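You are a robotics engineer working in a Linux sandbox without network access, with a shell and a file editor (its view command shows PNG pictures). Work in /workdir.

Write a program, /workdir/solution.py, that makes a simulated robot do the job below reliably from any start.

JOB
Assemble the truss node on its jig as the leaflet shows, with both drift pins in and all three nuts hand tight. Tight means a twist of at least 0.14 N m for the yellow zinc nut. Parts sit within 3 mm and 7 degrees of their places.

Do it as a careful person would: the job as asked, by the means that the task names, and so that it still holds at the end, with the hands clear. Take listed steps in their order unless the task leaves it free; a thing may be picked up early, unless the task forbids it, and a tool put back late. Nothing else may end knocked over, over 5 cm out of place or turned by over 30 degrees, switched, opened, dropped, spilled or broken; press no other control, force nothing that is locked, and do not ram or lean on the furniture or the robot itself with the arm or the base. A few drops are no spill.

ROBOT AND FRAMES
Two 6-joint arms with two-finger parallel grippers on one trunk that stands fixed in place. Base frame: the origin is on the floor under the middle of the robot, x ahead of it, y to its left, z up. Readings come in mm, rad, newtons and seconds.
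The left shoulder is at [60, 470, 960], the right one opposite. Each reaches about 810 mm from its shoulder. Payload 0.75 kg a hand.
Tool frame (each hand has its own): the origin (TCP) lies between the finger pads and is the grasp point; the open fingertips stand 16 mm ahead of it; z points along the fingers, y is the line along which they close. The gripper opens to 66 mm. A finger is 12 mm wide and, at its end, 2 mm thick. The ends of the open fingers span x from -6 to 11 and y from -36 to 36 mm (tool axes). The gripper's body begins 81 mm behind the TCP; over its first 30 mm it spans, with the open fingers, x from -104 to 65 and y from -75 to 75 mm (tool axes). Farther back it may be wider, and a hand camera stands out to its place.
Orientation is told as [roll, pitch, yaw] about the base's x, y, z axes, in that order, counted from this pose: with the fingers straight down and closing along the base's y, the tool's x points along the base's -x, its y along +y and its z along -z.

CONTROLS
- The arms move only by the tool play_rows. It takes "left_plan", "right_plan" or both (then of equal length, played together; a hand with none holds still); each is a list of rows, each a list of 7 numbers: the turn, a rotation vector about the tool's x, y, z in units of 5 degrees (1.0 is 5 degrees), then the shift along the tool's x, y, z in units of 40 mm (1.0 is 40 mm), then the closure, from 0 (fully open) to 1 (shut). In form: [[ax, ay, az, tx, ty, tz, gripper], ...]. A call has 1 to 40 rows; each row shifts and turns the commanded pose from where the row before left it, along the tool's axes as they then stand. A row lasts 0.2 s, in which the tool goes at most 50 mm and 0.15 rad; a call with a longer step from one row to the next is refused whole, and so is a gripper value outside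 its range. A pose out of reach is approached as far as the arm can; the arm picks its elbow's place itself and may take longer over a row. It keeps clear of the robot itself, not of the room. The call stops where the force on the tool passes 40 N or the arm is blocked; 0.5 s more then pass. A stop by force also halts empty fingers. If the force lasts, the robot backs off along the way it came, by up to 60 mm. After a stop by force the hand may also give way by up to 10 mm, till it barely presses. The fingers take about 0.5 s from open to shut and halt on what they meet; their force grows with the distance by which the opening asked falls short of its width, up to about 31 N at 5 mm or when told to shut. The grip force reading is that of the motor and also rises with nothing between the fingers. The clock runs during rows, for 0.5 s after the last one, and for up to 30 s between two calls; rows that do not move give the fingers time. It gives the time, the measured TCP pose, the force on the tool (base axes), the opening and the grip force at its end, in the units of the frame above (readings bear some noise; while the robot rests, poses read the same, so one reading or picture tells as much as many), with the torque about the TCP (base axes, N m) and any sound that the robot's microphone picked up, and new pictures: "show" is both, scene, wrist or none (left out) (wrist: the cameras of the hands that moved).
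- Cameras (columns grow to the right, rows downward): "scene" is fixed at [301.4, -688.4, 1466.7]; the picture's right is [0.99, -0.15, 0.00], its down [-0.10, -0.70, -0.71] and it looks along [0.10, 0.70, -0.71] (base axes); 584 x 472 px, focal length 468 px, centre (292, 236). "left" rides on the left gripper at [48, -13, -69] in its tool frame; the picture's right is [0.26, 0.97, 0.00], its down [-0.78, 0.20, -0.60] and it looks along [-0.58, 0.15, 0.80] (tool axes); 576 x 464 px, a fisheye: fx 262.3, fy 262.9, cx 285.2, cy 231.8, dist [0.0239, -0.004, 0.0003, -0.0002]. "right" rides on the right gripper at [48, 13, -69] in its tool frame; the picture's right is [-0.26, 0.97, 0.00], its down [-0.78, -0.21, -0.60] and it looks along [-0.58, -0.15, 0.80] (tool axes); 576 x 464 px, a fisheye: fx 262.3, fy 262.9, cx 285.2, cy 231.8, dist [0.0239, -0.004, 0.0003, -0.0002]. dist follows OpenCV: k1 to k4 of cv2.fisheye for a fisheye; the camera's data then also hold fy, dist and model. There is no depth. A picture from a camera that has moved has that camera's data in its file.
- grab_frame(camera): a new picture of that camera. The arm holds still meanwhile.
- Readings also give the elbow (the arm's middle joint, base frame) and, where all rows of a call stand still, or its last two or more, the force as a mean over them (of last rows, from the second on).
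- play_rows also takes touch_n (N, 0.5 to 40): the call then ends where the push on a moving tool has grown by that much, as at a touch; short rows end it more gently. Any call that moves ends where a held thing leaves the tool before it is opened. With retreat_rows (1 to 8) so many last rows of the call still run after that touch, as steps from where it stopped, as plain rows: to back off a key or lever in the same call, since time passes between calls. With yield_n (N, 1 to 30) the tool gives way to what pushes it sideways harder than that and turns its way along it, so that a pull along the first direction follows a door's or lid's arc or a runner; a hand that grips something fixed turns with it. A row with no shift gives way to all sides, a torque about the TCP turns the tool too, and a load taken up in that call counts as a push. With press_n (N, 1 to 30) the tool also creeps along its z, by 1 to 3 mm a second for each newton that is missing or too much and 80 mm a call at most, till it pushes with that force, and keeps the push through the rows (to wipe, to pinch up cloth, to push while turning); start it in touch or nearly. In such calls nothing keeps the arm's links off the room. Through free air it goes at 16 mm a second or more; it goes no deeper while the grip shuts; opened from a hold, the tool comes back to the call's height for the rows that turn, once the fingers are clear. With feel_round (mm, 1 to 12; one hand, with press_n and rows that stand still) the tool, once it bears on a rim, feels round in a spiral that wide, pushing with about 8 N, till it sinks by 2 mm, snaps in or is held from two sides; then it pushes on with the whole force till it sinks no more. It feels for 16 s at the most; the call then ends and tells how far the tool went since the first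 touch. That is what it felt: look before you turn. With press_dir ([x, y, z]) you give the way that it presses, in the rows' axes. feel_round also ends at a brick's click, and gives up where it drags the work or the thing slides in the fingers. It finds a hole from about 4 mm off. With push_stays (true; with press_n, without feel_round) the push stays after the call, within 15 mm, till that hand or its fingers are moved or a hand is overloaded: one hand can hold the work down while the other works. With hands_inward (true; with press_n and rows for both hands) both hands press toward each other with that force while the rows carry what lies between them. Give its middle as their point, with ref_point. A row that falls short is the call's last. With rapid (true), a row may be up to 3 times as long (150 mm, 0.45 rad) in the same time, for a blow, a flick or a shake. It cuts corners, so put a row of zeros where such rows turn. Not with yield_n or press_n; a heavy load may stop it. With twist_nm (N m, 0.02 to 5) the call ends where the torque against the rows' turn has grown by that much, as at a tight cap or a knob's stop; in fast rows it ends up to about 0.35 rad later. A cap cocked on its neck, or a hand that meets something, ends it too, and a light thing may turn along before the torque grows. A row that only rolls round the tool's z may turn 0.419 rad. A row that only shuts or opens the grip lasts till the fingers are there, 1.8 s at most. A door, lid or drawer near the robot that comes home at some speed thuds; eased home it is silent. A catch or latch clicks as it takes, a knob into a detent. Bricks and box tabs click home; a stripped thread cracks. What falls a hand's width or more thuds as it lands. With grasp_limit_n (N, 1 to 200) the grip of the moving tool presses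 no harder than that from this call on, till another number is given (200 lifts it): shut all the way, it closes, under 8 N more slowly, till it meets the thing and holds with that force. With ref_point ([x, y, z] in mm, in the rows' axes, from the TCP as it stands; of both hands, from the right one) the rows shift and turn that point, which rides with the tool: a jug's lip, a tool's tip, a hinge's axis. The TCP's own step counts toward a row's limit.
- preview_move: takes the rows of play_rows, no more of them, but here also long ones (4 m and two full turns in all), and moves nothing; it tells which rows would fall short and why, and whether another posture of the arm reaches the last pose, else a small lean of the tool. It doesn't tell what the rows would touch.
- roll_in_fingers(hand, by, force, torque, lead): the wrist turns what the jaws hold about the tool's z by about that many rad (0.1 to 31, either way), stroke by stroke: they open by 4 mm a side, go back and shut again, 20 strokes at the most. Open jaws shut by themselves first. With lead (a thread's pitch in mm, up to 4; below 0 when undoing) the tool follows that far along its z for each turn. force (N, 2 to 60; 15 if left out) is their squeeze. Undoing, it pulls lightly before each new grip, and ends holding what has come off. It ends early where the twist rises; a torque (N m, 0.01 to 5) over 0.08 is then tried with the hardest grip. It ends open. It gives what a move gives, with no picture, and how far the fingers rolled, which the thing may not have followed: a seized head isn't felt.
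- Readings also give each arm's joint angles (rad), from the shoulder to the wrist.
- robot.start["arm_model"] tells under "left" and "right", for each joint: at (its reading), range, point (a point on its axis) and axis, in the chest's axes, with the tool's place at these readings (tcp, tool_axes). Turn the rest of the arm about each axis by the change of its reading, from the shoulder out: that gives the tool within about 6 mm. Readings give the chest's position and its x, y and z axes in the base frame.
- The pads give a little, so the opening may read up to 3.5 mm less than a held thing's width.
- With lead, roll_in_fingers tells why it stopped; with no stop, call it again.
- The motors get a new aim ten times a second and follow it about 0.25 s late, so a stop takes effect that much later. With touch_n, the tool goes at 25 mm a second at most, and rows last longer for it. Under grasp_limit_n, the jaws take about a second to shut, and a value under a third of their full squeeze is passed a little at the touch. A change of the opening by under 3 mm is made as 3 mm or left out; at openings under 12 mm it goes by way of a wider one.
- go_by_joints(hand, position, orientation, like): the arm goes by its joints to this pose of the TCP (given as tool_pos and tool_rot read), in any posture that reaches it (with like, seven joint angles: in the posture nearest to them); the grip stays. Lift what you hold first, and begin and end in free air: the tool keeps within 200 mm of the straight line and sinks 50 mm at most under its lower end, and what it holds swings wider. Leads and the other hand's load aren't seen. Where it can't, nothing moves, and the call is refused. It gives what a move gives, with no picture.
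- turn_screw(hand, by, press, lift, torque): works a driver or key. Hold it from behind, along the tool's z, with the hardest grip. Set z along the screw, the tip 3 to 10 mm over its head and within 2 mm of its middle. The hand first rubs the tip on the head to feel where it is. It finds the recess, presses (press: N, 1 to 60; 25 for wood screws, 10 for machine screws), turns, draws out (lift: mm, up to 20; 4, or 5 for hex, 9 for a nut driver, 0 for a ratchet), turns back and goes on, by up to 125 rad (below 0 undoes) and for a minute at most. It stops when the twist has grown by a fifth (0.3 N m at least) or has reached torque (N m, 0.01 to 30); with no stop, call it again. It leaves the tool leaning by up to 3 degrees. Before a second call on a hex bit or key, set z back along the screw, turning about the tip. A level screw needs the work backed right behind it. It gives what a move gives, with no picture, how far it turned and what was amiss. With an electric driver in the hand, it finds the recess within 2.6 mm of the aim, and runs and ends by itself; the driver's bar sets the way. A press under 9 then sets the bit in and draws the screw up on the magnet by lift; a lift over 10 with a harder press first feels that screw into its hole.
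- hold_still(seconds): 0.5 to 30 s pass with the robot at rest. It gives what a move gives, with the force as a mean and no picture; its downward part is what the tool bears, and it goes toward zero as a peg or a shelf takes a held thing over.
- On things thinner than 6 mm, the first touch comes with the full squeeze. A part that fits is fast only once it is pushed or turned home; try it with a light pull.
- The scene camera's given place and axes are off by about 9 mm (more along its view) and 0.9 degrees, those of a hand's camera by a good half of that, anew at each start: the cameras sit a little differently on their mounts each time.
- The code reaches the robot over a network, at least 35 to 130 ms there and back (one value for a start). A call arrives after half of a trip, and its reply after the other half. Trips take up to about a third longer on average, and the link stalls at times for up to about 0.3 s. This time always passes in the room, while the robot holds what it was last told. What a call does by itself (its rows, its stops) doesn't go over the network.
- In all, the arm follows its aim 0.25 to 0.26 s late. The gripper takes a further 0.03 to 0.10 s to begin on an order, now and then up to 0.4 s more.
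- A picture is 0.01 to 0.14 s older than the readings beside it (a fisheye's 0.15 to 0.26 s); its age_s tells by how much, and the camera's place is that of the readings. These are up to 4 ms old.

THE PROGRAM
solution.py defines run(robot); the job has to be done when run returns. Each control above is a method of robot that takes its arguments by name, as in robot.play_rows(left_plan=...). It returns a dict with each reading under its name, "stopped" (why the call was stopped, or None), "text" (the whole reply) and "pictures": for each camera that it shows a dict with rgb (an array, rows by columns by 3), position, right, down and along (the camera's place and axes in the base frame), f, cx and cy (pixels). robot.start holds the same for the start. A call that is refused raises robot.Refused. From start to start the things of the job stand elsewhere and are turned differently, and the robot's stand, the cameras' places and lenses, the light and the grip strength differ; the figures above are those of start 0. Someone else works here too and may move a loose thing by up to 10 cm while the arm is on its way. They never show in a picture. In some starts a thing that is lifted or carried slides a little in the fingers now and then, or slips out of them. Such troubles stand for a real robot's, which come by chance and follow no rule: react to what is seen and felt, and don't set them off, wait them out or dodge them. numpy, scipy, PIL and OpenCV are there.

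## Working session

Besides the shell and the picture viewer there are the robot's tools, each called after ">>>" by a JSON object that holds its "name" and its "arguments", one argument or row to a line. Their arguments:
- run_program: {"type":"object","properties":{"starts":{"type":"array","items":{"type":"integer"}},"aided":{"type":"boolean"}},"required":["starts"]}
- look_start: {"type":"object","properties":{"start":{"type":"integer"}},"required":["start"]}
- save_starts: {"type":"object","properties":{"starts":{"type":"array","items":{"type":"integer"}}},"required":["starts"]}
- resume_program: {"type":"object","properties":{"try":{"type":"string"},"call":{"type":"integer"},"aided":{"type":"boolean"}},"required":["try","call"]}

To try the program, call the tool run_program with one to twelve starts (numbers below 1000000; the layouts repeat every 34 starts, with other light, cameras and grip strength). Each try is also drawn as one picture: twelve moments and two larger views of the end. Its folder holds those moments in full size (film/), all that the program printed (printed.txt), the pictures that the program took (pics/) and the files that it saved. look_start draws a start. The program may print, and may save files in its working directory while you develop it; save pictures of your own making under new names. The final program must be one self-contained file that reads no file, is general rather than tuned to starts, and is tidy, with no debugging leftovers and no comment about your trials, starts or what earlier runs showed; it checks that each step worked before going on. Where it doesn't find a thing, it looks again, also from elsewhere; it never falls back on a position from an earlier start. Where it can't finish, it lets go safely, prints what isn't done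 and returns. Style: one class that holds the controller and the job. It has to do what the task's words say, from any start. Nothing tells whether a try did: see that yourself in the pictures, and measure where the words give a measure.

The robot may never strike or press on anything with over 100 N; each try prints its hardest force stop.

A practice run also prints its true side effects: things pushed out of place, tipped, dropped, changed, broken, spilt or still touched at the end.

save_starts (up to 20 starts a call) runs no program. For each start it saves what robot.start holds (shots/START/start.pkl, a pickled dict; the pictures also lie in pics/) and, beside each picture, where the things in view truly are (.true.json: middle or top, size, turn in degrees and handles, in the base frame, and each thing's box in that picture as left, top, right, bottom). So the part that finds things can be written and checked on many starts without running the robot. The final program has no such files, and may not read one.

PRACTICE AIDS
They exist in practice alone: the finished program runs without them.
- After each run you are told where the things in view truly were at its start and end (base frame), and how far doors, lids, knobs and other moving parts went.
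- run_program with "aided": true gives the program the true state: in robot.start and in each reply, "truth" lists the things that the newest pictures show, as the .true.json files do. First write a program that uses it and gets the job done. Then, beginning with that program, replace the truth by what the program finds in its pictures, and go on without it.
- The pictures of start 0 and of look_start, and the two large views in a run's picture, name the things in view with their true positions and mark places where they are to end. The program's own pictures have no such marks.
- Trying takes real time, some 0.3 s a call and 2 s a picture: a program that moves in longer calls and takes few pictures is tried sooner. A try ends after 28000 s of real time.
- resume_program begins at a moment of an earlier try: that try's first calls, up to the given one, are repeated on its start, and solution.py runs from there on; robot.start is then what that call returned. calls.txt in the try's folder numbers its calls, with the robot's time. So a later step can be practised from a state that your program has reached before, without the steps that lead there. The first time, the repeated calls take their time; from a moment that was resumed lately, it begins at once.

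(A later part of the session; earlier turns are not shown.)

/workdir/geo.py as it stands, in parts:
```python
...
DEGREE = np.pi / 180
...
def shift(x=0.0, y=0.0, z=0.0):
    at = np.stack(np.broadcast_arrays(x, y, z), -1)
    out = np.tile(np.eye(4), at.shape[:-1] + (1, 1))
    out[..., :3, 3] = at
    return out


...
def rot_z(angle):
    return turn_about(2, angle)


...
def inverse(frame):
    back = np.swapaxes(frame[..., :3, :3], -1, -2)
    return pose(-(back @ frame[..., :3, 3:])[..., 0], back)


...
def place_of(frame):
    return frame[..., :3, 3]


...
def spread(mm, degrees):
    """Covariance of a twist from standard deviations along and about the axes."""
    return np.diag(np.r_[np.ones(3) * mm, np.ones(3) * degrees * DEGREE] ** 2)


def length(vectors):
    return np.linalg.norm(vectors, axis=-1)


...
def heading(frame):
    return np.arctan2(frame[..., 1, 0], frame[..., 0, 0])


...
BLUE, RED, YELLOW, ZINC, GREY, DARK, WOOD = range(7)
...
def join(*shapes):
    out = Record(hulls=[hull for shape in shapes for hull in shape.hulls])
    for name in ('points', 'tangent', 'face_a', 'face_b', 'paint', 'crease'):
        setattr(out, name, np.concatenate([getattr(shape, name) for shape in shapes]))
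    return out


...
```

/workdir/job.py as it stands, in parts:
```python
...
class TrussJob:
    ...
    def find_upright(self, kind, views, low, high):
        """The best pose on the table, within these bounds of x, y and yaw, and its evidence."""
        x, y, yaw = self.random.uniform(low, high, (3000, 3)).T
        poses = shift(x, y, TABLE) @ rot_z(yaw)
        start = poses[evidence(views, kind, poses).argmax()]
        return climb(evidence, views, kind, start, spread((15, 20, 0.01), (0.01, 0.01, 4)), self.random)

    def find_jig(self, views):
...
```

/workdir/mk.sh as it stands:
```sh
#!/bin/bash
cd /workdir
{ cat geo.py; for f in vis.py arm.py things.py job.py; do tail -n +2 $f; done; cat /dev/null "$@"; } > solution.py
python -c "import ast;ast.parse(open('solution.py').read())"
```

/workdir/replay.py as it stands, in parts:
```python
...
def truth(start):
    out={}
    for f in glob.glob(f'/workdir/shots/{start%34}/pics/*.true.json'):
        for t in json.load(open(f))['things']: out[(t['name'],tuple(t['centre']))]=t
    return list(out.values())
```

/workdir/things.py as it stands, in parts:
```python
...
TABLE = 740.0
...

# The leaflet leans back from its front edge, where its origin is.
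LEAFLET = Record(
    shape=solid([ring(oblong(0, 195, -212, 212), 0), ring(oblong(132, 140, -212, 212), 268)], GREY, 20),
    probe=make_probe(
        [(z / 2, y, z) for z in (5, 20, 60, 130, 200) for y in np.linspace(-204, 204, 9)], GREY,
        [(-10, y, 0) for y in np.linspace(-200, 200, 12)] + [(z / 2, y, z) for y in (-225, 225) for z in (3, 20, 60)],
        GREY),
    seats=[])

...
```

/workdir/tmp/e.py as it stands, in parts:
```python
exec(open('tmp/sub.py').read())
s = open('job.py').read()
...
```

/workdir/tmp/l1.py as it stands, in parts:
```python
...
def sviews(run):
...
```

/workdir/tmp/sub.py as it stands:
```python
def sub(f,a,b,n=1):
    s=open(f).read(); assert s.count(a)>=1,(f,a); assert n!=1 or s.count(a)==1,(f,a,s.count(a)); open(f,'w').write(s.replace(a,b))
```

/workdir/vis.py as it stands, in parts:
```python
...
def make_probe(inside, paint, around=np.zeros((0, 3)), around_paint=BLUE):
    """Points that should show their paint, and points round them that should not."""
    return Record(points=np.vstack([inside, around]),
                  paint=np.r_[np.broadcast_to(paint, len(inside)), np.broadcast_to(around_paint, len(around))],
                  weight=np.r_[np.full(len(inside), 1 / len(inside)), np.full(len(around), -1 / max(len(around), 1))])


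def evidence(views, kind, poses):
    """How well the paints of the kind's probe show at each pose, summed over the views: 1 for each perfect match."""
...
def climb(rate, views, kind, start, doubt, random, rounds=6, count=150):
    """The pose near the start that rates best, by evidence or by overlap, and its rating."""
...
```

```bash
cd /workdir && cp job.py old/job_v10.py && cp things.py old/things_v10.py && cat > tmp/e1.py <<'EOF'
exec(open('tmp/sub.py').read())
sub('things.py','''    probe=make_probe(
        [(z / 2, y, z) for z in (5, 20, 60, 130, 200) for y in np.linspace(-204, 204, 9)], GREY,
        [(-10, y, 0) for y in np.linspace(-200, 200, 12)] + [(z / 2, y, z) for y in (-225, 225) for z in (3, 20, 60)],
        GREY),
''','''    probe=make_probe([(z / 2, y, z) for z in (4, 9) for y in range(-204, 205, 12)]
                     + [(z / 2, y, z) for z in range(20, 200, 15) for y in (-206, 206)], GREY,
                     [(-10, y, 0) for y in np.linspace(-200, 200, 12)]
                     + [(z / 2, y, z) for z in (3, 20, 40) for y in (-260, -240, -222, 222, 240, 260)], GREY),
''')
sub('things.py','# The leaflet leans back from its front edge, where its origin is.','# The leaflet leans back from its front edge, where its origin is; it is known by its white margins.')
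sub('job.py','''        poses = shift(x, y, TABLE) @ rot_z(yaw)
        start = poses[evidence(views, kind, poses).argmax()]
        return climb(evidence, views, kind, start, spread((15, 20, 0.01), (0.01, 0.01, 4)), self.random)
''','''        poses, doubt = shift(x, y, TABLE) @ rot_z(yaw), spread((15, 20, 0.01), (0.01, 0.01, 4))
        starts = poses[np.argsort(-evidence(views, kind, poses))[:8]]
        return max((climb(evidence, views, kind, start, doubt, self.random) for start in starts), key=lambda fit: fit[1])
''')
EOF
python tmp/e1.py; awk 'length>120' job.py things.py
cat > tmp/l2.py <<'EOF'
import sys; sys.path.append('tmp')
from l1 import *
runs=[os.path.basename(d) for d in sorted(glob.glob('runs/04[2-6]_start*')+glob.glob('runs/050_start*'))]
runs=runs[int(sys.argv[1])::2]
for run in runs:
    try: j,views=sviews(run)
    except Exception as e: print(run,'fail',repr(e)); continue
    r=[]; t=time.time()
    for _ in range(3):
        f,s=j.find_upright(LEAFLET,views,(560,-300,-0.5),(850,300,0.5)); g=inverse(j.jig.frame)@f
        r.append('(%.0f %.0f %.0f %.1f)'%(g[0,3],g[1,3],heading(g)/DEGREE,s))
    print(int(run.split('start')[1])%34,' '.join(r),place_of(f).round(),'%.1fs'%((time.time()-t)/3),flush=True)
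EOF
(python tmp/l2.py 0 > tmp/l2a.txt & python tmp/l2.py 1 > tmp/l2b.txt; wait); cat tmp/l2a.txt tmp/l2b.txt | sort -n
```

```text
        return max((climb(evidence, views, kind, start, doubt, self.random) for start in starts), key=lambda fit: fit[1])
0 (322 36 2 4.0) (320 35 2 4.0) (319 38 2 4.0) [681.  17. 740.] 0.8s
1 (333 71 2 3.8) (335 73 1 3.8) (334 71 2 3.8) [743. 101. 740.] 0.8s
2 (290 -84 0 3.7) (289 -83 0 3.7) (290 -83 0 3.7) [707. -57. 740.] 0.9s
3 (309 -7 -1 4.2) (309 -6 -1 4.2) (308 -6 -1 4.2) [667.  82. 740.] 0.7s
4 (358 -36 -3 3.9) (359 -36 -3 3.9) (358 -36 -3 3.9) [718.  41. 740.] 0.7s
5 (316 -73 14 3.9) (316 -72 14 3.9) (316 -72 14 3.9) [680. -90. 740.] 0.7s
6 (341 -118 -2 3.5) (340 -118 -3 3.5) (341 -118 -3 3.5) [ 696. -141.  740.] 0.7s
7 (302 -60 11 4.2) (300 -60 11 4.2) (302 -60 11 4.2) [661. -84. 740.] 0.7s
8 (345 -104 -7 3.7) (345 -104 -7 3.7) (345 -105 -7 3.7) [666. -20. 740.] 0.7s
9 (294 -60 10 4.0) (292 -55 9 4.0) (294 -60 10 4.0) [654.  15. 740.] 0.8s
9 (296 -56 9 3.8) (292 -60 10 3.8) (291 -60 10 3.8) [651.  16. 740.] 0.7s
10 (335 34 5 4.5) (336 35 5 4.5) (336 35 5 4.5) [694. -83. 740.] 0.7s
11 (337 12 -4 4.0) (337 12 -3 4.0) (338 12 -3 4.0) [748. 144. 740.] 0.7s
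12 (305 21 1 4.0) (305 19 2 4.0) (304 21 1 4.0) [717.  11. 740.] 0.7s
12 (305 22 1 4.1) (305 20 2 4.1) (305 21 2 4.0) [717.  10. 740.] 0.9s
13 (312 11 0 4.1) (314 11 0 4.1) (314 11 -0 4.1) [676.  94. 740.] 0.8s
13 (313 12 0 3.9) (313 12 -0 3.9) (314 12 -0 3.9) [676.  95. 740.] 0.7s
14 (338 58 -6 4.1) (338 58 -6 4.1) (339 58 -6 4.1) [750. 140. 740.] 1.0s
14 (341 55 -6 4.0) (340 59 -7 4.0) (340 56 -6 4.0) [749. 138. 740.] 0.7s
15 (341 -122 6 4.0) (340 -121 6 4.0) (341 -122 6 4.0) [ 751. -187.  740.] 0.7s
15 (342 -124 6 3.6) (341 -123 7 3.6) (341 -123 6 3.6) [ 751. -188.  740.] 0.8s
15 (344 -117 4 3.1) (342 -118 5 3.1) (344 -117 4 3.1) [ 753. -182.  740.] 0.7s
16 (350 70 2 3.8) (351 71 2 3.8) (351 71 2 3.8) [717. 159. 740.] 0.7s
16 (350 72 2 4.0) (350 71 2 4.0) (351 72 2 4.0) [715. 160. 740.] 1.0s
17 (297 92 6 3.8) (298 93 5 3.8) (298 93 5 3.8) [657.  74. 740.] 0.9s
17 (299 92 6 3.8) (299 92 6 3.8) (299 92 6 3.8) [659.  73. 740.] 0.7s
18 (350 43 -4 3.2) (350 42 -4 3.2) (349 42 -3 3.2) [716. 163. 740.] 0.8s
18 (352 43 -3 3.3) (352 41 -3 3.3) (351 42 -3 3.3) [718. 163. 740.] 0.7s
19 (325 -101 -6 3.9) (325 -101 -6 3.9) (325 -101 -6 3.9) [684. -18. 740.] 0.7s
19 (327 -95 -6 3.5) (327 -96 -6 3.5) (327 -96 -5 3.5) [686. -14. 740.] 0.9s
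20 (329 -94 -5 3.3) (333 -94 -4 3.3) (333 -94 -4 3.3) [ 695. -113.  740.] 0.7s
20 (331 -93 -6 3.7) (330 -93 -6 3.7) (331 -93 -6 3.7) [ 692. -113.  740.] 0.9s
21 (348 -59 -4 4.1) (347 -60 -4 4.1) (348 -59 -4 4.1) [708. -28. 740.] 0.8s
21 (350 -51 -5 3.9) (351 -51 -6 3.9) (350 -51 -6 3.9) [711. -19. 740.] 0.7s
22 (261 -1 -0 4.0) (261 -3 0 4.0) (261 -2 -0 4.0) [669.  30. 740.] 0.7s
22 (261 2 0 3.7) (261 2 0 3.7) (260 -2 0 3.7) [667.  30. 740.] 0.8s
23 (332 -14 -4 4.0) (331 -14 -5 4.0) (333 -14 -4 4.0) [646.  13. 740.] 0.7s
23 (334 -10 -5 3.9) (335 -10 -4 3.9) (334 -10 -4 3.9) [648.  16. 740.] 0.7s
24 (312 85 9 4.0) (313 83 9 4.0) (314 83 10 4.0) [673. 109. 740.] 0.9s
25 (358 0 1 3.9) (358 0 1 3.9) (357 1 1 3.9) [770.  29. 740.] 0.8s
26 (295 93 12 3.9) (296 93 11 3.9) (295 93 12 3.9) [652.  67. 740.] 0.9s
27 (282 -71 8 3.5) (282 -70 8 3.5) (282 -71 8 3.5) [642.   4. 740.] 0.8s
28 (368 52 0 3.7) (370 52 -0 3.7) (368 52 0 3.7) [725. -69. 740.] 1.0s
29 (361 -68 -1 3.9) (361 -68 -2 3.9) (361 -68 -1 3.9) [724. -39. 740.] 0.8s
30 (304 72 -17 3.7) (303 72 -17 3.7) (300 77 -18 3.7) [656. 102. 740.] 0.7s
31 (325 91 7 3.8) (326 91 7 3.8) (326 91 7 3.8) [736. 128. 740.] 0.7s
32 (319 -115 1 3.5) (319 -115 1 3.5) (319 -115 1 3.5) [ 730. -185.  740.] 0.8s
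33 (339 -48 0 3.9) (340 -48 1 3.9) (339 -48 0 3.9) [654. -20. 740.] 0.8s
044_start194 fail ValueError('matmul: Input operand 0 does not have enough dimensions (has 0, gufunc core with signature (n?,k),(k,m?)->(n?,m?) requires 1)')
045_start196 fail ValueError('matmul: Input operand 0 does not have enough dimensions (has 0, gufunc core with signature (n?,k),(k,m?)->(n?,m?) requires 1)')
```

```bash
cd /workdir && cat > tmp/e1.py <<'EOF'
exec(open('tmp/sub.py').read())
sub('job.py','''        starts = poses[np.argsort(-evidence(views, kind, poses))[:8]]
        return max((climb(evidence, views, kind, start, doubt, self.random) for start in starts), key=lambda fit: fit[1])
''','''        starts = poses[np.argsort(-evidence(views, kind, poses))[:8]]
        fits = [climb(evidence, views, kind, start, doubt, self.random) for start in starts]
        return max(fits, key=lambda pair: pair[1])
''')
EOF
python tmp/e1.py; awk 'length>120' job.py things.py; ./mk.sh dev.py
cat > tmp/g4.py <<'EOF'
from replay import *
for n in range(34):
    T=truth(n); out=[]
    for t in T:
        if 'nut' in t['name'] or 'tube' in t['name']:
            c=np.array(t['centre']); r=min(length(c[:2]-(60,s*470)) for s in (1,-1))
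            if r>560: out.append('%s %s r%.0f'%(t['name'][-3:],c.round().tolist(),r))
    print(n,out)
EOF
python tmp/g4.py; tail -30 runs/050_start284/printed.txt | cut -c1-300 | uniq -c
```

```text
0 ['rut [624.0, 260.0, 757.0] r602', 'nut [495.0, -41.0, 757.0] r611', 'nut [626.0, -175.0, 745.0] r638', 'nut [529.0, -93.0, 757.0] r602']
1 ['nut [576.0, -148.0, 757.0] r608']
2 ['rut [655.0, 351.0, 757.0] r607', 'nut [664.0, -159.0, 745.0] r679']
3 ['rut [645.0, 444.0, 765.0] r586']
4 ['rut [612.0, 269.0, 757.0] r587']
5 ['rut [626.0, 288.0, 757.0] r595', 'nut [718.0, -359.0, 745.0] r667']
6 ['rut [610.0, 332.0, 764.0] r567', 'nut [644.0, -312.0, 745.0] r605']
7 ['nut [537.0, -42.0, 757.0] r641']
8 ['nut [582.0, -127.0, 745.0] r625']
9 ['rut [678.0, 418.0, 763.0] r620', 'nut [736.0, -290.0, 745.0] r700']
10 ['nut [626.0, -466.0, 745.0] r566', 'nut [640.0, -180.0, 745.0] r648']
11 ['rut [682.0, 385.0, 757.0] r628', 'nut [627.0, -299.0, 745.0] r592']
12 ['rut [699.0, 339.0, 761.0] r652', 'nut [560.0, -71.0, 757.0] r640', 'nut [753.0, -416.0, 745.0] r695']
13 []
14 ['nut [497.0, -38.0, 757.0] r614']
15 ['rut [708.0, 439.0, 757.0] r649', 'nut [553.0, -148.0, 757.0] r589']
16 ['nut [619.0, 130.0, 745.0] r654', 'nut [545.0, 8.0, 757.0] r670']
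17 ['rut [688.0, 411.0, 757.0] r631', 'nut [607.0, -76.0, 745.0] r674']
18 ['rut [636.0, 305.0, 757.0] r599', 'nut [690.0, -220.0, 745.0] r678']
19 ['rut [678.0, 392.0, 757.0] r623', 'nut [488.0, -99.0, 757.0] r566']
20 ['rut [743.0, 314.0, 757.0] r701', 'nut [618.0, -179.0, 745.0] r629']
21 ['rut [666.0, 468.0, 759.0] r606']
22 ['rut [713.0, 459.0, 765.0] r653', 'nut [575.0, -144.0, 757.0] r610', 'nut [726.0, -386.0, 745.0] r671']
23 ['nut [578.0, -125.0, 745.0] r622']
24 ['nut [566.0, -141.0, 757.0] r604']
25 ['rut [709.0, 392.0, 761.0] r654', 'nut [562.0, 35.0, 757.0] r664']
26 ['nut [672.0, -171.0, 745.0] r681']
27 ['rut [696.0, 399.0, 759.0] r640', 'nut [638.0, -270.0, 745.0] r612']
28 ['rut [513.0, 98.0, 757.0] r586', 'nut [658.0, -172.0, 745.0] r668', 'nut [645.0, -287.0, 745.0] r613']
29 ['rut [604.0, 227.0, 757.0] r596', 'nut [584.0, 15.0, 757.0] r694', 'nut [657.0, -129.0, 745.0] r688']
30 ['nut [663.0, -204.0, 745.0] r659', 'nut [549.0, -28.0, 757.0] r659']
31 ['nut [524.0, 42.0, 757.0] r631']
32 []
33 ['rut [579.0, 163.0, 757.0] r603', 'nut [596.0, -66.0, 745.0] r671', 'nut [600.0, -207.0, 745.0] r601']
      1 twist 0.3
      1 twist 0.34
      1 the nut isn't where it was
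     24 no grip was found on the nut
      1 Not done: right nut
```

>>> {"name": "run_program", "arguments": {
  "starts": [296,297,298,299,300,301,302,303,304,305,306,324]
}}

```text
start 296: the program ran to its end; ended at 1238 s after 579 calls; force stops 0; side effects: none; picture: runs/051_start296/film.png
truly, at the start (base frame, mm): long flat brace middle [341.0, 346.0, 765.0], turned -77.0 degrees; short flat brace middle [424.0, 365.0, 765.0], turned -77.0 degrees; tube strut middle [566.0, 409.0, 757.0], turned 15.0 degrees; drift pin middle [633.0, -283.0, 792.0], turned -108.0 degrees; drift pin middle [608.0, -359.0, 792.0], turned -108.0 degrees; large washer middle [557.0, -240.0, 759.0], turned -108.0 degrees; large washer middle [540.0, -295.0, 759.0], turned -108.0 degrees; large washer middle [522.0, -350.0, 759.0], turned -108.0 degrees; yellow zinc nut middle [281.0, -226.0, 745.0], turned 96.0 degrees; yellow zinc nut middle [566.0, -141.0, 757.0], turned -125.0 degrees; yellow zinc nut middle [282.0, -116.0, 745.0], turned 31.0 degrees; brace rest middle [424.0, 365.0, 750.0], turned -77.0 degrees
truly, at the end (base frame, mm): long flat brace middle [474.0, 142.0, 780.0], turned 45.0 degrees; short flat brace middle [463.0, -73.0, 780.0], turned -44.0 degrees; tube strut middle [495.0, 29.0, 780.0], turned -90.0 degrees; drift pin middle [519.0, 189.0, 795.0], turned 133.0 degrees; drift pin middle [498.0, -108.0, 794.0], turned -79.0 degrees; large washer middle [435.0, 31.0, 785.0], turned -100.0 degrees; large washer middle [428.0, 98.0, 785.0], turned -94.0 degrees; large washer middle [427.0, -37.0, 785.0], turned 171.0 degrees; yellow zinc nut middle [427.0, -37.0, 792.0], turned 64.0 degrees; yellow zinc nut middle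 [435.0, 30.0, 792.0], turned -70.0 degrees; yellow zinc nut middle [427.0, 97.0, 792.0], turned 125.0 degrees; brace rest middle [424.0, 365.0, 750.0], turned -77.0 degrees; fixings holder middle [542.0, -296.0, 760.0], turned -108.0 degrees
twist 0.46
twist 0.48
twist 0.52
The truss node is assembled.

start 297: the program ran to its end; ended at 1711 s after 768 calls; force stops 0; side effects: none; picture: runs/051_start297/film.png
truly, at the start (base frame, mm): long flat brace middle [488.0, 333.0, 765.0], turned -76.0 degrees; short flat brace middle [570.0, 353.0, 765.0], turned -76.0 degrees; tube strut middle [709.0, 392.0, 761.0], turned 67.0 degrees; drift pin middle [676.0, -298.0, 792.0], turned -118.0 degrees; drift pin middle [638.0, -369.0, 792.0], turned -118.0 degrees; large washer middle [609.0, -242.0, 759.0], turned -118.0 degrees; large washer middle [582.0, -293.0, 759.0], turned -118.0 degrees; large washer middle [555.0, -345.0, 759.0], turned -118.0 degrees; yellow zinc nut middle [462.0, -288.0, 755.0], turned 164.0 degrees; yellow zinc nut middle [562.0, 35.0, 757.0], turned -117.0 degrees; yellow zinc nut middle [339.0, -219.0, 745.0], turned -75.0 degrees
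truly, at the end (base frame, mm): long flat brace middle [524.0, 142.0, 780.0], turned -135.0 degrees; short flat brace middle [513.0, -72.0, 780.0], turned 135.0 degrees; tube strut middle [545.0, 29.0, 780.0], turned -90.0 degrees; drift pin middle [570.0, 188.0, 795.0], turned -150.0 degrees; drift pin middle [549.0, -107.0, 795.0], turned -75.0 degrees; large washer middle [486.0, 30.0, 785.0], turned -102.0 degrees; large washer middle [478.0, 97.0, 785.0], turned -88.0 degrees; large washer middle [478.0, -36.0, 785.0], turned -113.0 degrees; yellow zinc nut middle [477.0, -37.0, 792.0], turned -165.0 degrees; yellow zinc nut middle [485.0, 30.0, 792.0], turned -171.0 degrees; yellow zinc nut middle [477.0, 97.0, 792.0], turned -15.0 degrees; brace rest middle [570.0, 353.0, 750.0], turned -76.0 degrees; fixings holder middle [584.0, -295.0, 760.0], turned -118.0 degrees
twist 0.34
twist 0.48
twist 0.37
The truss node is assembled.

start 298: the program ran to its end; ended at 1370 s after 606 calls; force stops 1, the hardest at 41 N; side effects: none; picture: runs/051_start298/film.png
truly, at the start (base frame, mm): long flat brace middle [356.0, 351.0, 765.0], turned -96.0 degrees; short flat brace middle [440.0, 342.0, 765.0], turned -96.0 degrees; tube strut middle [525.0, 387.0, 765.0], turned 176.0 degrees; drift pin middle [464.0, -284.0, 792.0], turned -81.0 degrees; drift pin middle [477.0, -363.0, 792.0], turned -81.0 degrees; large washer middle [377.0, -280.0, 759.0], turned -81.0 degrees; large washer middle [387.0, -337.0, 759.0], turned -81.0 degrees; large washer middle [396.0, -394.0, 759.0], turned -81.0 degrees; yellow zinc nut middle [570.0, -477.0, 745.0], turned 174.0 degrees; yellow zinc nut middle [517.0, -107.0, 757.0], turned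 106.0 degrees; yellow zinc nut middle [672.0, -171.0, 745.0], turned 89.0 degrees; fixings holder middle [389.0, -337.0, 760.0], turned -81.0 degrees; brace rest middle [440.0, 342.0, 750.0], turned -96.0 degrees
truly, at the end (base frame, mm): long flat brace middle [473.0, 94.0, 780.0], turned 45.0 degrees; short flat brace middle [463.0, -123.0, 780.0], turned 135.0 degrees; tube strut middle [496.0, -19.0, 780.0], turned -90.0 degrees; drift pin middle [520.0, 140.0, 795.0], turned -146.0 degrees; drift pin middle [498.0, -158.0, 795.0], turned -111.0 degrees; large washer middle [436.0, -19.0, 785.0], turned -113.0 degrees; large washer middle [428.0, 48.0, 785.0], turned 37.0 degrees; large washer middle [427.0, -87.0, 785.0], turned -113.0 degrees; yellow zinc nut middle [427.0, 47.0, 792.0], turned -157.0 degrees; yellow zinc nut middle [435.0, -20.0, 792.0], turned 88.0 degrees; yellow zinc nut middle [427.0, -87.0, 792.0], turned 157.0 degrees; fixings holder middle [389.0, -336.0, 760.0], turned -81.0 degrees; brace rest middle [440.0, 342.0, 750.0], turned -96.0 degrees
the right arm was stopped in row 6 (right hand): the held thing left the tool; the commanded pose is now the measured one
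twist 0.04
twist 0.47
twist 0.49
twist 0.44
The truss node is assembled.

start 299: the program ran to its end; ended at 1773 s after 832 calls; force stops 0; side effects: none; picture: runs/051_start299/film.png
truly, at the start (base frame, mm): long flat brace middle [436.0, 438.0, 765.0], turned -88.0 degrees; short flat brace middle [521.0, 441.0, 765.0], turned -88.0 degrees; tube strut middle [696.0, 399.0, 759.0], turned 119.0 degrees; drift pin middle [528.0, -205.0, 792.0], turned -94.0 degrees; drift pin middle [522.0, -285.0, 792.0], turned -94.0 degrees; large washer middle [445.0, -181.0, 759.0], turned -94.0 degrees; large washer middle [440.0, -239.0, 759.0], turned -94.0 degrees; large washer middle [436.0, -296.0, 759.0], turned -94.0 degrees; yellow zinc nut middle [321.0, -114.0, 750.0], turned -86.0 degrees; yellow zinc nut middle [638.0, -270.0, 745.0], turned 177.0 degrees; yellow zinc nut middle [500.0, -379.0, 745.0], turned -127.0 degrees; fixings holder middle [443.0, -239.0, 760.0], turned -94.0 degrees; brace rest middle [521.0, 441.0, 750.0], turned -88.0 degrees
truly, at the end (base frame, mm): long flat brace middle [474.0, 194.0, 780.0], turned 45.0 degrees; short flat brace middle [463.0, -23.0, 780.0], turned 135.0 degrees; tube strut middle [496.0, 80.0, 780.0], turned -90.0 degrees; drift pin middle [519.0, 240.0, 795.0], turned -107.0 degrees; drift pin middle [498.0, -58.0, 795.0], turned -77.0 degrees; large washer middle [435.0, 81.0, 785.0], turned -121.0 degrees; large washer middle [427.0, 147.0, 785.0], turned -98.0 degrees; large washer middle [428.0, 13.0, 785.0], turned -105.0 degrees; yellow zinc nut middle [435.0, 80.0, 792.0], turned 171.0 degrees; yellow zinc nut middle [427.0, 147.0, 792.0], turned -137.0 degrees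; yellow zinc nut middle [427.0, 13.0, 792.0], turned -90.0 degrees; brace rest middle [521.0, 441.0, 750.0], turned -88.0 degrees; fixings holder middle [443.0, -239.0, 760.0], turned -94.0 degrees
the right arm was stopped in row 6 (right hand): the held thing left the tool; the commanded pose is now the measured one
the right arm was stopped in row 5 (right hand): the held thing left the tool; the commanded pose is now the measured one
twist 0.41
twist 0.47
twist 0.46
The truss node is assembled.

start 300: the program ran to its end; ended at 1415 s after 637 calls; force stops 0; side effects: none; picture: runs/051_start300/film.png
truly, at the start (base frame, mm): long flat brace middle [407.0, 247.0, 765.0], turned -90.0 degrees; short flat brace middle [492.0, 247.0, 765.0], turned -90.0 degrees; tube strut middle [513.0, 98.0, 757.0], turned 84.0 degrees; drift pin middle [618.0, -430.0, 792.0], turned -110.0 degrees; drift pin middle [591.0, -505.0, 792.0], turned -110.0 degrees; large washer middle [544.0, -385.0, 759.0], turned -110.0 degrees; large washer middle [524.0, -439.0, 759.0], turned -110.0 degrees; large washer middle [505.0, -494.0, 759.0], turned -110.0 degrees; yellow zinc nut middle [658.0, -172.0, 745.0], turned 51.0 degrees; yellow zinc nut middle [645.0, -287.0, 745.0], turned 14.0 degrees; yellow zinc nut middle [313.0, -206.0, 749.0], turned 74.0 degrees; fixings holder middle [527.0, -440.0, 760.0], turned -110.0 degrees; brace rest middle [492.0, 247.0, 750.0], turned -90.0 degrees
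truly, at the end (base frame, mm): long flat brace middle [473.0, -7.0, 780.0], turned -135.0 degrees; short flat brace middle [463.0, -223.0, 780.0], turned 135.0 degrees; tube strut middle [495.0, -121.0, 780.0], turned -91.0 degrees; drift pin middle [519.0, 39.0, 794.0], turned -14.0 degrees; drift pin middle [498.0, -258.0, 795.0], turned -67.0 degrees; large washer middle [436.0, -119.0, 785.0], turned -114.0 degrees; large washer middle [427.0, -52.0, 785.0], turned -143.0 degrees; large washer middle [428.0, -188.0, 785.0], turned -130.0 degrees; yellow zinc nut middle [427.0, -53.0, 792.0], turned -8.0 degrees; yellow zinc nut middle [435.0, -120.0, 792.0], turned 50.0 degrees; yellow zinc nut middle [427.0, -187.0, 792.0], turned -125.0 degrees; fixings holder middle [527.0, -440.0, 760.0], turned -110.0 degrees; brace rest middle [492.0, 247.0, 750.0], turned -90.0 degrees
twist 0.48
twist 0.49
dragged nut
dragged nut
twist 0.49
The truss node is assembled.

start 301: the program ran to its end; ended at 1617 s after 764 calls; force stops 0; side effects: none; picture: runs/051_start301/film.png
truly, at the start (base frame, mm): long flat brace middle [470.0, 423.0, 765.0], turned -109.0 degrees; short flat brace middle [551.0, 395.0, 765.0], turned -109.0 degrees; tube strut middle [604.0, 227.0, 757.0], turned -142.0 degrees; drift pin middle [578.0, -235.0, 792.0], turned -90.0 degrees; drift pin middle [578.0, -315.0, 792.0], turned -90.0 degrees; large washer middle [493.0, -216.0, 759.0], turned -90.0 degrees; large washer middle [493.0, -274.0, 759.0], turned -90.0 degrees; large washer middle [493.0, -332.0, 759.0], turned -90.0 degrees; yellow zinc nut middle [584.0, 15.0, 757.0], turned 38.0 degrees; yellow zinc nut middle [657.0, -129.0, 745.0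], turned -1.0 degrees; yellow zinc nut middle [447.0, -128.0, 757.0], turned 121.0 degrees; fixings holder middle [496.0, -274.0, 760.0], turned -90.0 degrees
truly, at the end (base frame, mm): long flat brace middle [473.0, 143.0, 780.0], turned -135.0 degrees; short flat brace middle [463.0, -73.0, 780.0], turned -44.0 degrees; tube strut middle [496.0, 29.0, 780.0], turned -90.0 degrees; drift pin middle [519.0, 189.0, 794.0], turned -135.0 degrees; drift pin middle [499.0, -107.0, 795.0], turned -57.0 degrees; large washer middle [436.0, 31.0, 785.0], turned -114.0 degrees; large washer middle [427.0, 98.0, 785.0], turned -99.0 degrees; large washer middle [428.0, -37.0, 785.0], turned -104.0 degrees; yellow zinc nut middle [427.0, -37.0, 792.0], turned 116.0 degrees; yellow zinc nut middle [427.0, 97.0, 792.0], turned 54.0 degrees; yellow zinc nut middle [435.0, 30.0, 792.0], turned 169.0 degrees; brace rest middle [551.0, 395.0, 750.0], turned -109.0 degrees; fixings holder middle [496.0, -274.0, 760.0], turned -90.0 degrees
dragged nut
dragged nut
dragged nut
dragged nut
no way was found to handle the nut
dragged nut
twist 0.49
twist 0.06
twist 0.52
twist 0.45
The truss node is assembled.

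start 302: the program ran to its end; ended at 1349 s after 579 calls; force stops 0; side effects: none; picture: runs/051_start302/film.png
truly, at the start (base frame, mm): long flat brace middle [328.0, 390.0, 765.0], turned -82.0 degrees; short flat brace middle [412.0, 402.0, 765.0], turned -82.0 degrees; tube strut middle [434.0, 250.0, 757.0], turned -87.0 degrees; drift pin middle [579.0, -266.0, 792.0], turned -87.0 degrees; drift pin middle [583.0, -346.0, 792.0], turned -87.0 degrees; large washer middle [494.0, -252.0, 759.0], turned -87.0 degrees; large washer middle [496.0, -310.0, 759.0], turned -87.0 degrees; large washer middle [499.0, -368.0, 759.0], turned -87.0 degrees; yellow zinc nut middle [663.0, -204.0, 745.0], turned 74.0 degrees; yellow zinc nut middle [549.0, -28.0, 757.0], turned -151.0 degrees; yellow zinc nut middle [300.0, -309.0, 745.0], turned 77.0 degrees; fixings holder middle [499.0, -310.0, 760.0], turned -87.0 degrees; brace rest middle [412.0, 402.0, 750.0], turned -82.0 degrees
truly, at the end (base frame, mm): long flat brace middle [473.0, 144.0, 780.0], turned 44.0 degrees; short flat brace middle [463.0, -73.0, 780.0], turned -45.0 degrees; tube strut middle [495.0, 30.0, 780.0], turned -91.0 degrees; drift pin middle [519.0, 189.0, 794.0], turned -169.0 degrees; drift pin middle [498.0, -108.0, 794.0], turned -52.0 degrees; large washer middle [435.0, 31.0, 785.0], turned -100.0 degrees; large washer middle [428.0, 98.0, 785.0], turned 55.0 degrees; large washer middle [427.0, -36.0, 785.0], turned -101.0 degrees; yellow zinc nut middle [427.0, -37.0, 792.0], turned 96.0 degrees; yellow zinc nut middle [435.0, 30.0, 792.0], turned -151.0 degrees; yellow zinc nut middle [427.0, 97.0, 792.0], turned 57.0 degrees; brace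 rest middle [412.0, 402.0, 750.0], turned -82.0 degrees; fixings holder middle [499.0, -310.0, 760.0], turned -87.0 degrees
twist 0.48
twist 0.48
twist 0.4
The truss node is assembled.

start 303: the program ran to its end; ended at 1676 s after 764 calls; force stops 0; side effects: none; picture: runs/051_start303/film.png
truly, at the start (base frame, mm): long flat brace middle [360.0, 355.0, 765.0], turned -88.0 degrees; short flat brace middle [445.0, 359.0, 765.0], turned -88.0 degrees; tube strut middle [555.0, 459.0, 765.0], turned 174.0 degrees; drift pin middle [665.0, -217.0, 792.0], turned -79.0 degrees; drift pin middle [680.0, -296.0, 792.0], turned -79.0 degrees; large washer middle [578.0, -215.0, 759.0], turned -79.0 degrees; large washer middle [589.0, -272.0, 759.0], turned -79.0 degrees; large washer middle [600.0, -329.0, 759.0], turned -79.0 degrees; yellow zinc nut middle [379.0, -224.0, 745.0], turned -164.0 degrees; yellow zinc nut middle [524.0, 42.0, 757.0], turned -172.0 degrees; yellow zinc nut middle [555.0, -433.0, 745.0], turned -76.0 degrees; fixings holder middle [591.0, -272.0, 760.0], turned -79.0 degrees; brace rest middle [445.0, 359.0, 750.0], turned -88.0 degrees
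truly, at the end (base frame, mm): long flat brace middle [524.0, 143.0, 780.0], turned -135.0 degrees; short flat brace middle [513.0, -73.0, 780.0], turned -45.0 degrees; tube strut middle [545.0, 29.0, 780.0], turned -90.0 degrees; drift pin middle [570.0, 189.0, 795.0], turned -99.0 degrees; drift pin middle [548.0, -108.0, 795.0], turned -64.0 degrees; large washer middle [486.0, 30.0, 785.0], turned -113.0 degrees; large washer middle [478.0, 97.0, 785.0], turned -115.0 degrees; large washer middle [477.0, -37.0, 785.0], turned -111.0 degrees; yellow zinc nut middle [477.0, 97.0, 792.0], turned -136.0 degrees; yellow zinc nut middle [485.0, 30.0, 792.0], turned -94.0 degrees; yellow zinc nut middle [477.0, -37.0, 792.0], turned -28.0 degrees; brace rest middle [445.0, 359.0, 750.0], turned -88.0 degrees; fixings holder middle [591.0, -272.0, 760.0], turned -79.0 degrees
dragged nut
twist 0.06
twist 0.42
twist 0.07
twist 0.47
twist 0.34
The truss node is assembled.

start 304: the program ran to its end; ended at 1594 s after 767 calls; force stops 0; side effects: none; picture: runs/051_start304/film.png
truly, at the start (base frame, mm): long flat brace middle [385.0, 278.0, 765.0], turned -72.0 degrees; short flat brace middle [466.0, 305.0, 765.0], turned -72.0 degrees; tube strut middle [558.0, 360.0, 765.0], turned 36.0 degrees; drift pin middle [613.0, -377.0, 792.0], turned -97.0 degrees; drift pin middle [603.0, -457.0, 792.0], turned -97.0 degrees; large washer middle [531.0, -349.0, 759.0], turned -97.0 degrees; large washer middle [524.0, -407.0, 759.0], turned -97.0 degrees; large washer middle [517.0, -464.0, 759.0], turned -97.0 degrees; yellow zinc nut middle [357.0, -299.0, 745.0], turned -37.0 degrees; yellow zinc nut middle [333.0, -358.0, 745.0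], turned 178.0 degrees; yellow zinc nut middle [375.0, -400.0, 745.0], turned 10.0 degrees; fixings holder middle [526.0, -407.0, 760.0], turned -97.0 degrees
truly, at the end (base frame, mm): long flat brace middle [524.0, 44.0, 780.0], turned -135.0 degrees; short flat brace middle [513.0, -173.0, 780.0], turned 135.0 degrees; tube strut middle [546.0, -70.0, 780.0], turned -91.0 degrees; drift pin middle [570.0, 90.0, 795.0], turned 24.0 degrees; drift pin middle [550.0, -208.0, 795.0], turned -73.0 degrees; large washer middle [486.0, -69.0, 785.0], turned 18.0 degrees; large washer middle [478.0, -3.0, 785.0], turned -116.0 degrees; large washer middle [478.0, -136.0, 785.0], turned -117.0 degrees; yellow zinc nut middle [485.0, -70.0, 792.0], turned -30.0 degrees; yellow zinc nut middle [477.0, -3.0, 792.0], turned -29.0 degrees; yellow zinc nut middle [477.0, -137.0, 792.0], turned 62.0 degrees; brace rest middle [466.0, 305.0, 750.0], turned -72.0 degrees; fixings holder middle [526.0, -407.0, 760.0], turned -97.0 degrees
twist 0.44
twist 0.42
twist 0.43
The truss node is assembled.

start 305: the program ran to its end; ended at 1382 s after 643 calls; force stops 0; side effects: none; picture: runs/051_start305/film.png
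truly, at the start (base frame, mm): long flat brace middle [343.0, 387.0, 765.0], turned -76.0 degrees; short flat brace middle [425.0, 407.0, 765.0], turned -76.0 degrees; tube strut middle [579.0, 163.0, 757.0], turned -164.0 degrees; drift pin middle [466.0, -309.0, 792.0], turned -104.0 degrees; drift pin middle [447.0, -387.0, 792.0], turned -104.0 degrees; large washer middle [388.0, -272.0, 759.0], turned -104.0 degrees; large washer middle [374.0, -328.0, 759.0], turned -104.0 degrees; large washer middle [360.0, -384.0, 759.0], turned -104.0 degrees; yellow zinc nut middle [348.0, -141.0, 757.0], turned -47.0 degrees; yellow zinc nut middle [596.0, -66.0, 745.0], turned -125.0 degrees; yellow zinc nut middle [600.0, -207.0, 745.0], turned 38.0 degrees; fixings holder middle [376.0, -328.0, 760.0], turned -104.0 degrees
truly, at the end (base frame, mm): long flat brace middle [424.0, 143.0, 780.0], turned -135.0 degrees; short flat brace middle [413.0, -73.0, 780.0], turned -45.0 degrees; tube strut middle [444.0, 30.0, 780.0], turned -90.0 degrees; drift pin middle [469.0, 189.0, 795.0], turned -175.0 degrees; drift pin middle [448.0, -108.0, 795.0], turned -67.0 degrees; large washer middle [385.0, 31.0, 785.0], turned -97.0 degrees; large washer middle [378.0, 98.0, 785.0], turned -126.0 degrees; large washer middle [378.0, -37.0, 785.0], turned -115.0 degrees; yellow zinc nut middle [377.0, 97.0, 792.0], turned -133.0 degrees; yellow zinc nut middle [377.0, -37.0, 792.0], turned -82.0 degrees; yellow zinc nut middle [385.0, 30.0, 792.0], turned 90.0 degrees; brace rest middle [425.0, 407.0, 750.0], turned -76.0 degrees; fixings holder middle [376.0, -328.0, 760.0], turned -104.0 degrees
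twist 0.46
twist 0.42
the right nut didn't go on
twist 0.42
The truss node is assembled.

start 306: the program ran to its end; ended at 1635 s after 762 calls; force stops 0; side effects: none; picture: runs/051_start306/film.png
truly, at the start (base frame, mm): long flat brace middle [318.0, 353.0, 765.0], turned -98.0 degrees; short flat brace middle [402.0, 341.0, 765.0], turned -98.0 degrees; tube strut middle [624.0, 260.0, 757.0], turned 4.0 degrees; drift pin middle [476.0, -295.0, 792.0], turned -95.0 degrees; drift pin middle [469.0, -374.0, 792.0], turned -95.0 degrees; large washer middle [393.0, -269.0, 759.0], turned -95.0 degrees; large washer middle [388.0, -327.0, 759.0], turned -95.0 degrees; large washer middle [383.0, -384.0, 759.0], turned -95.0 degrees; yellow zinc nut middle [495.0, -41.0, 757.0], turned -89.0 degrees; yellow zinc nut middle [626.0, -175.0, 745.0], turned -173.0 degrees; yellow zinc nut middle [529.0, -93.0, 757.0], turned 176.0 degrees; fixings holder middle [390.0, -327.0, 760.0], turned -95.0 degrees; brace rest middle [402.0, 341.0, 750.0], turned -98.0 degrees
truly, at the end (base frame, mm): long flat brace middle [473.0, 93.0, 780.0], turned 45.0 degrees; short flat brace middle [463.0, -123.0, 780.0], turned 135.0 degrees; tube strut middle [496.0, -20.0, 780.0], turned -91.0 degrees; drift pin middle [519.0, 139.0, 794.0], turned 28.0 degrees; drift pin middle [498.0, -158.0, 795.0], turned -52.0 degrees; large washer middle [435.0, -19.0, 785.0], turned -115.0 degrees; large washer middle [428.0, 48.0, 785.0], turned -126.0 degrees; large washer middle [428.0, -87.0, 785.0], turned -112.0 degrees; yellow zinc nut middle [427.0, -87.0, 792.0], turned -86.0 degrees; yellow zinc nut middle [427.0, 47.0, 792.0], turned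 -145.0 degrees; yellow zinc nut middle [435.0, -20.0, 792.0], turned -130.0 degrees; brace rest middle [402.0, 341.0, 750.0], turned -98.0 degrees; fixings holder middle [390.0, -327.0, 760.0], turned -95.0 degrees
the fingers missed the tube strut
the right arm was stopped in row 5 (right hand): the held thing left the tool; the commanded pose is now the measured one
twist 0.38
twist 0.46
twist 0.45
The truss node is assembled.

start 324: the program ran to its end; ended at 1497 s after 632 calls; force stops 0; side effects: none; picture: runs/051_start324/film.png
truly, at the start (base frame, mm): long flat brace middle [366.0, 480.0, 765.0], turned -92.0 degrees; short flat brace middle [451.0, 478.0, 765.0], turned -92.0 degrees; tube strut middle [636.0, 305.0, 757.0], turned 171.0 degrees; drift pin middle [530.0, -180.0, 792.0], turned -82.0 degrees; drift pin middle [542.0, -259.0, 792.0], turned -82.0 degrees; large washer middle [444.0, -175.0, 759.0], turned -82.0 degrees; large washer middle [452.0, -232.0, 759.0], turned -82.0 degrees; large washer middle [461.0, -290.0, 759.0], turned -82.0 degrees; yellow zinc nut middle [394.0, -97.0, 745.0], turned -145.0 degrees; yellow zinc nut middle [690.0, -220.0, 745.0], turned 102.0 degrees; yellow zinc nut middle [304.0, -79.0, 745.0], turned 153.0 degrees; fixings holder middle [455.0, -232.0, 760.0], turned -82.0 degrees; brace rest middle [451.0, 478.0, 750.0], turned -92.0 degrees
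truly, at the end (base frame, mm): long flat brace middle [473.0, 242.0, 780.0], turned -135.0 degrees; short flat brace middle [464.0, 28.0, 780.0], turned 135.0 degrees; tube strut middle [496.0, 130.0, 780.0], turned -90.0 degrees; drift pin middle [519.0, 289.0, 795.0], turned -53.0 degrees; drift pin middle [499.0, -8.0, 795.0], turned -54.0 degrees; large washer middle [436.0, 130.0, 785.0], turned -67.0 degrees; large washer middle [428.0, 197.0, 785.0], turned -151.0 degrees; large washer middle [427.0, 64.0, 785.0], turned 35.0 degrees; yellow zinc nut middle [427.0, 197.0, 792.0], turned -93.0 degrees; yellow zinc nut middle [427.0, 63.0, 792.0], turned 177.0 degrees; yellow zinc nut middle [435.0, 130.0, 792.0], turned -169.0 degrees; brace rest middle [451.0, 478.0, 750.0], turned -92.0 degrees; fixings holder middle [455.0, -232.0, 760.0], turned -82.0 degrees
twist 0.39
twist 0.4
twist 0.39
The truss node is assembled.
```

```bash
cd /workdir && cat mk.sh && cat dev.py && ls runs | tail -14
```

```text
#!/bin/bash
cd /workdir
{ cat geo.py; for f in vis.py arm.py things.py job.py; do tail -n +2 $f; done; cat /dev/null "$@"; } > solution.py
python -c "import ast;ast.parse(open('solution.py').read())"


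import pickle, time, traceback, io, glob
RESUME = None
SHARED = {k: globals()[k] for k in ('JIG', 'LEAFLET', 'HOLDER', 'REST', 'TUBE', 'PIN', 'WASHER', 'NUT', 'LONG_BRACE', 'SHORT_BRACE')}
class Saver(pickle.Pickler):
    def persistent_id(s, o): return next((k for k, v in SHARED.items() if v is o), None) if type(o) is Record else None
class Loader(pickle.Unpickler):
    def persistent_load(s, k): return SHARED[k]
class Logged:
    def __init__(s, robot):
        s.r = robot; s.start = robot.start; s.Refused = robot.Refused; s.job = None
        s.log = [dict(name='start', k={}, o=s.strip(robot.start))]
    def strip(s, o):
        o = dict(o)
        o['pictures'] = {c: {**{k: v for k, v in p.items() if k != 'rgb'}, 'png': cv2.imencode('.png', p['rgb'], [16, 1])[1].tobytes()} for c, p in (o.get('pictures') or {}).items()}
        return o
    def note(s, what, **k): s.log.append(dict(name='note', what=what, **k))
    def __getattr__(s, name):
        def call(**k):
            j = s.job
            state = {a.name: dict(aim=a.aim, drift=a.drift, offsets=a.offsets.copy(), held=a.held.kind.name if a.held else None) for a in j.arms} if j else None
            stack = [f.name for f in traceback.extract_stack()[:-1] if f.filename == __file__] if '__file__' in globals() else [f.name for f in traceback.extract_stack()[-9:-1]]
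            try: o = getattr(s.r, name)(**k)
            except Exception as e:
                s.log.append(dict(name='refused', k=k, e=str(e))); raise
            s.log.append(dict(name=name, k=k, o=s.strip(o), state=state, stack=stack, cpu=time.process_time()))
            return o
        return call
def run(robot):
    r = Logged(robot)
    try:
        r.job = Job(r)
        if RESUME: r.job.restore(*RESUME)
        r.job.run()
    except Exception:
        print(traceback.format_exc()[-900:])
    finally:
        pickle.dump(r.log, open('log.pkl', 'wb'))
class Job(TrussJob):
    def note(s, what, **k): s.robot.note(what, **k)
    def match(s, view, kind, guess, doubt, blockers):
        s.fit = super().match(view, kind, guess, doubt, blockers)
        return s.fit
    def examine(s, *a, **k):
        s.trial = super().examine(*a, **k); return s.trial
    def snap(s, arm):
        v = super().snap(arm); v.index = sum(e['name'] != 'note' for e in getattr(s.robot, 'log', [0])) - 1; s.lastview = v; return v
    def look(s, arm):
        before = s.tool(arm); v = super().look(arm); d = to_twist(inverse(before) @ s.tool(arm))
        s.note('jig', view=v.index, arm=arm.name, share=s.fit.share, count=s.fit.count, placed=s.fit.placed, change=d, camera=arm.camera, frame=v.frame, jig=s.jig.frame)
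        return v
    def see_held(s, arm):
        before = arm.held.frame; super().see_held(arm); v = s.lastview; f = s.fit
        s.note('held', view=v.index, kind=arm.held.kind.name, share=f.share, count=f.count, placed=inverse(arm.camera) @ arm.held.frame, change=to_twist(arm.held.frame @ inverse(before)), width=arm.width, frame=arm.held.frame)
    def confirm(s, arm, part, doubt):
        before = part.frame; super().confirm(arm, part, doubt); v = s.lastview
        s.note('inspect', view=v.index, kind=part.kind.name, share=s.fit.share, count=s.fit.count, placed=inverse(v.frame) @ part.frame, change=place_of(part.frame) - place_of(before), frame=part.frame, onjig=inverse(s.jig.frame) @ part.frame, confirm=True)
    def proof_twist(s, arm, axis):
        t = super().proof_twist(arm, axis); s.note('proof', twist=round(t, 2), width=arm.width); print('twist', round(t, 2)); return t
    def plan_strokes(s, nut):
        m = super().plan_strokes(nut); s.note('strokes', arm=m.arm.name, cost=round(m.cost, 2), tilt=round(lean(m.grip) / DEGREE), span=round(m.span / DEGREE)); return m
    def enter(s, move):
        r = super().enter(move); s.note('enter', ok=bool(r), misses=move.step.misses); return r
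    def recover(s):
        s.note('mishap'); super().recover()
    def inspect(s, view, part, felt=False):
        before = part.frame
        try: super().inspect(view, part, felt)
        finally:
            v = s.lastview; t = s.trial
            s.note('inspect', view=v.index, kind=part.kind.name, share=t.share, count=t.count, placed=inverse(v.frame) @ t.frame, change=place_of(t.frame) - place_of(before), frame=t.frame, onjig=inverse(s.jig.frame) @ t.frame)
    def go(s, arm, tool, *a, **k):
        super().go(arm, tool, *a, **k)
        s.note('go', by=traceback.extract_stack()[-2].name, miss=s.miss(arm, tool, carry(tool, [TIP])[0]), turn=to_twist(inverse(tool) @ s.tool(arm))[3:], z=tool[2, 3])
    def follow(s, arm, way, *a, **k):
        q0 = arm.joints; r = super().follow(arm, way, *a, **k)
        s.note('follow', arm=arm.name, q0=q0, way=np.atleast_2d(way), q=arm.joints, aim=arm.aim, drift=arm.drift, load=arm.load, by=traceback.extract_stack()[-2].name, free=k.get('free', True), direct=k.get('direct')); return r
    def plan(s, part, step, arms, near=None):
        t = time.process_time(); m = super().plan(part, step, arms, near)
        if not hasattr(m, 'tool'): s.note('noplan', kind=part.kind.name); return m
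        s.note('plan', kind=part.kind.name, held=bool(part.arm), arm=m.arm.name, cost=m.cost, step=m.step.name if m.step else None, target=m.target, tool=m.tool, took=time.process_time() - t)
        return m
    def find_parts(s, views, kinds):
        super().find_parts(views, kinds)
        s.note('parts', parts=[(p.kind.name, p.frame, getattr(p, 'share', 0)) for p in s.parts], jig=s.jig.frame)
    base = 0
    def calls(s): return s.base + sum(e['name'] not in ('note', 'refused') for e in s.robot.log) - 1
    def checkpoint(s, label):
        b = io.BytesIO(); Saver(b).dump({k: v for k, v in vars(s).items() if k not in ('robot', 'lastview', 'base', 'fit', 'trial') and not callable(v)})
        s.note('checkpoint', label=label, call=s.calls(), state=b.getvalue())
    def restore(s, run, call):
        log = pickle.load(open(glob.glob(f'/workdir/runs/{run}*/log.pkl')[0], 'rb'))
        e = next(e for e in log if e.get('what') == 'checkpoint' and e['call'] == call)
        fresh = s.arms; vars(s).update(Loader(io.BytesIO(e['state'])).load()); s.base = call
        for a, f in zip(s.arms, fresh): vars(a).update({**vars(f), **vars(a)})
        if not isinstance(s.drags, list): s.drags = []
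        for st in s.steps: st.tries = min(st.tries, 1)
    def attempt(s, step):
        s.checkpoint(step.name); return super().attempt(step)
    def plan_drag(s, part):
        t = time.process_time(); m = super().plan_drag(part)
        if m: s.note('drag', kind=part.kind.name, arm=m.arm.name, pull=m.pull.round(), toolz=m.tool[:3, 2].round(2), took=round(time.process_time() - t, 1))
        return m
    def free_up(s, part):
        r = super().free_up(part)
        if r: print('dragged', part.kind.name)
        return r
050_start294
050_start295
051_start296
051_start297
051_start298
051_start299
051_start300
051_start301
051_start302
051_start303
051_start304
051_start305
051_start306
051_start324
```

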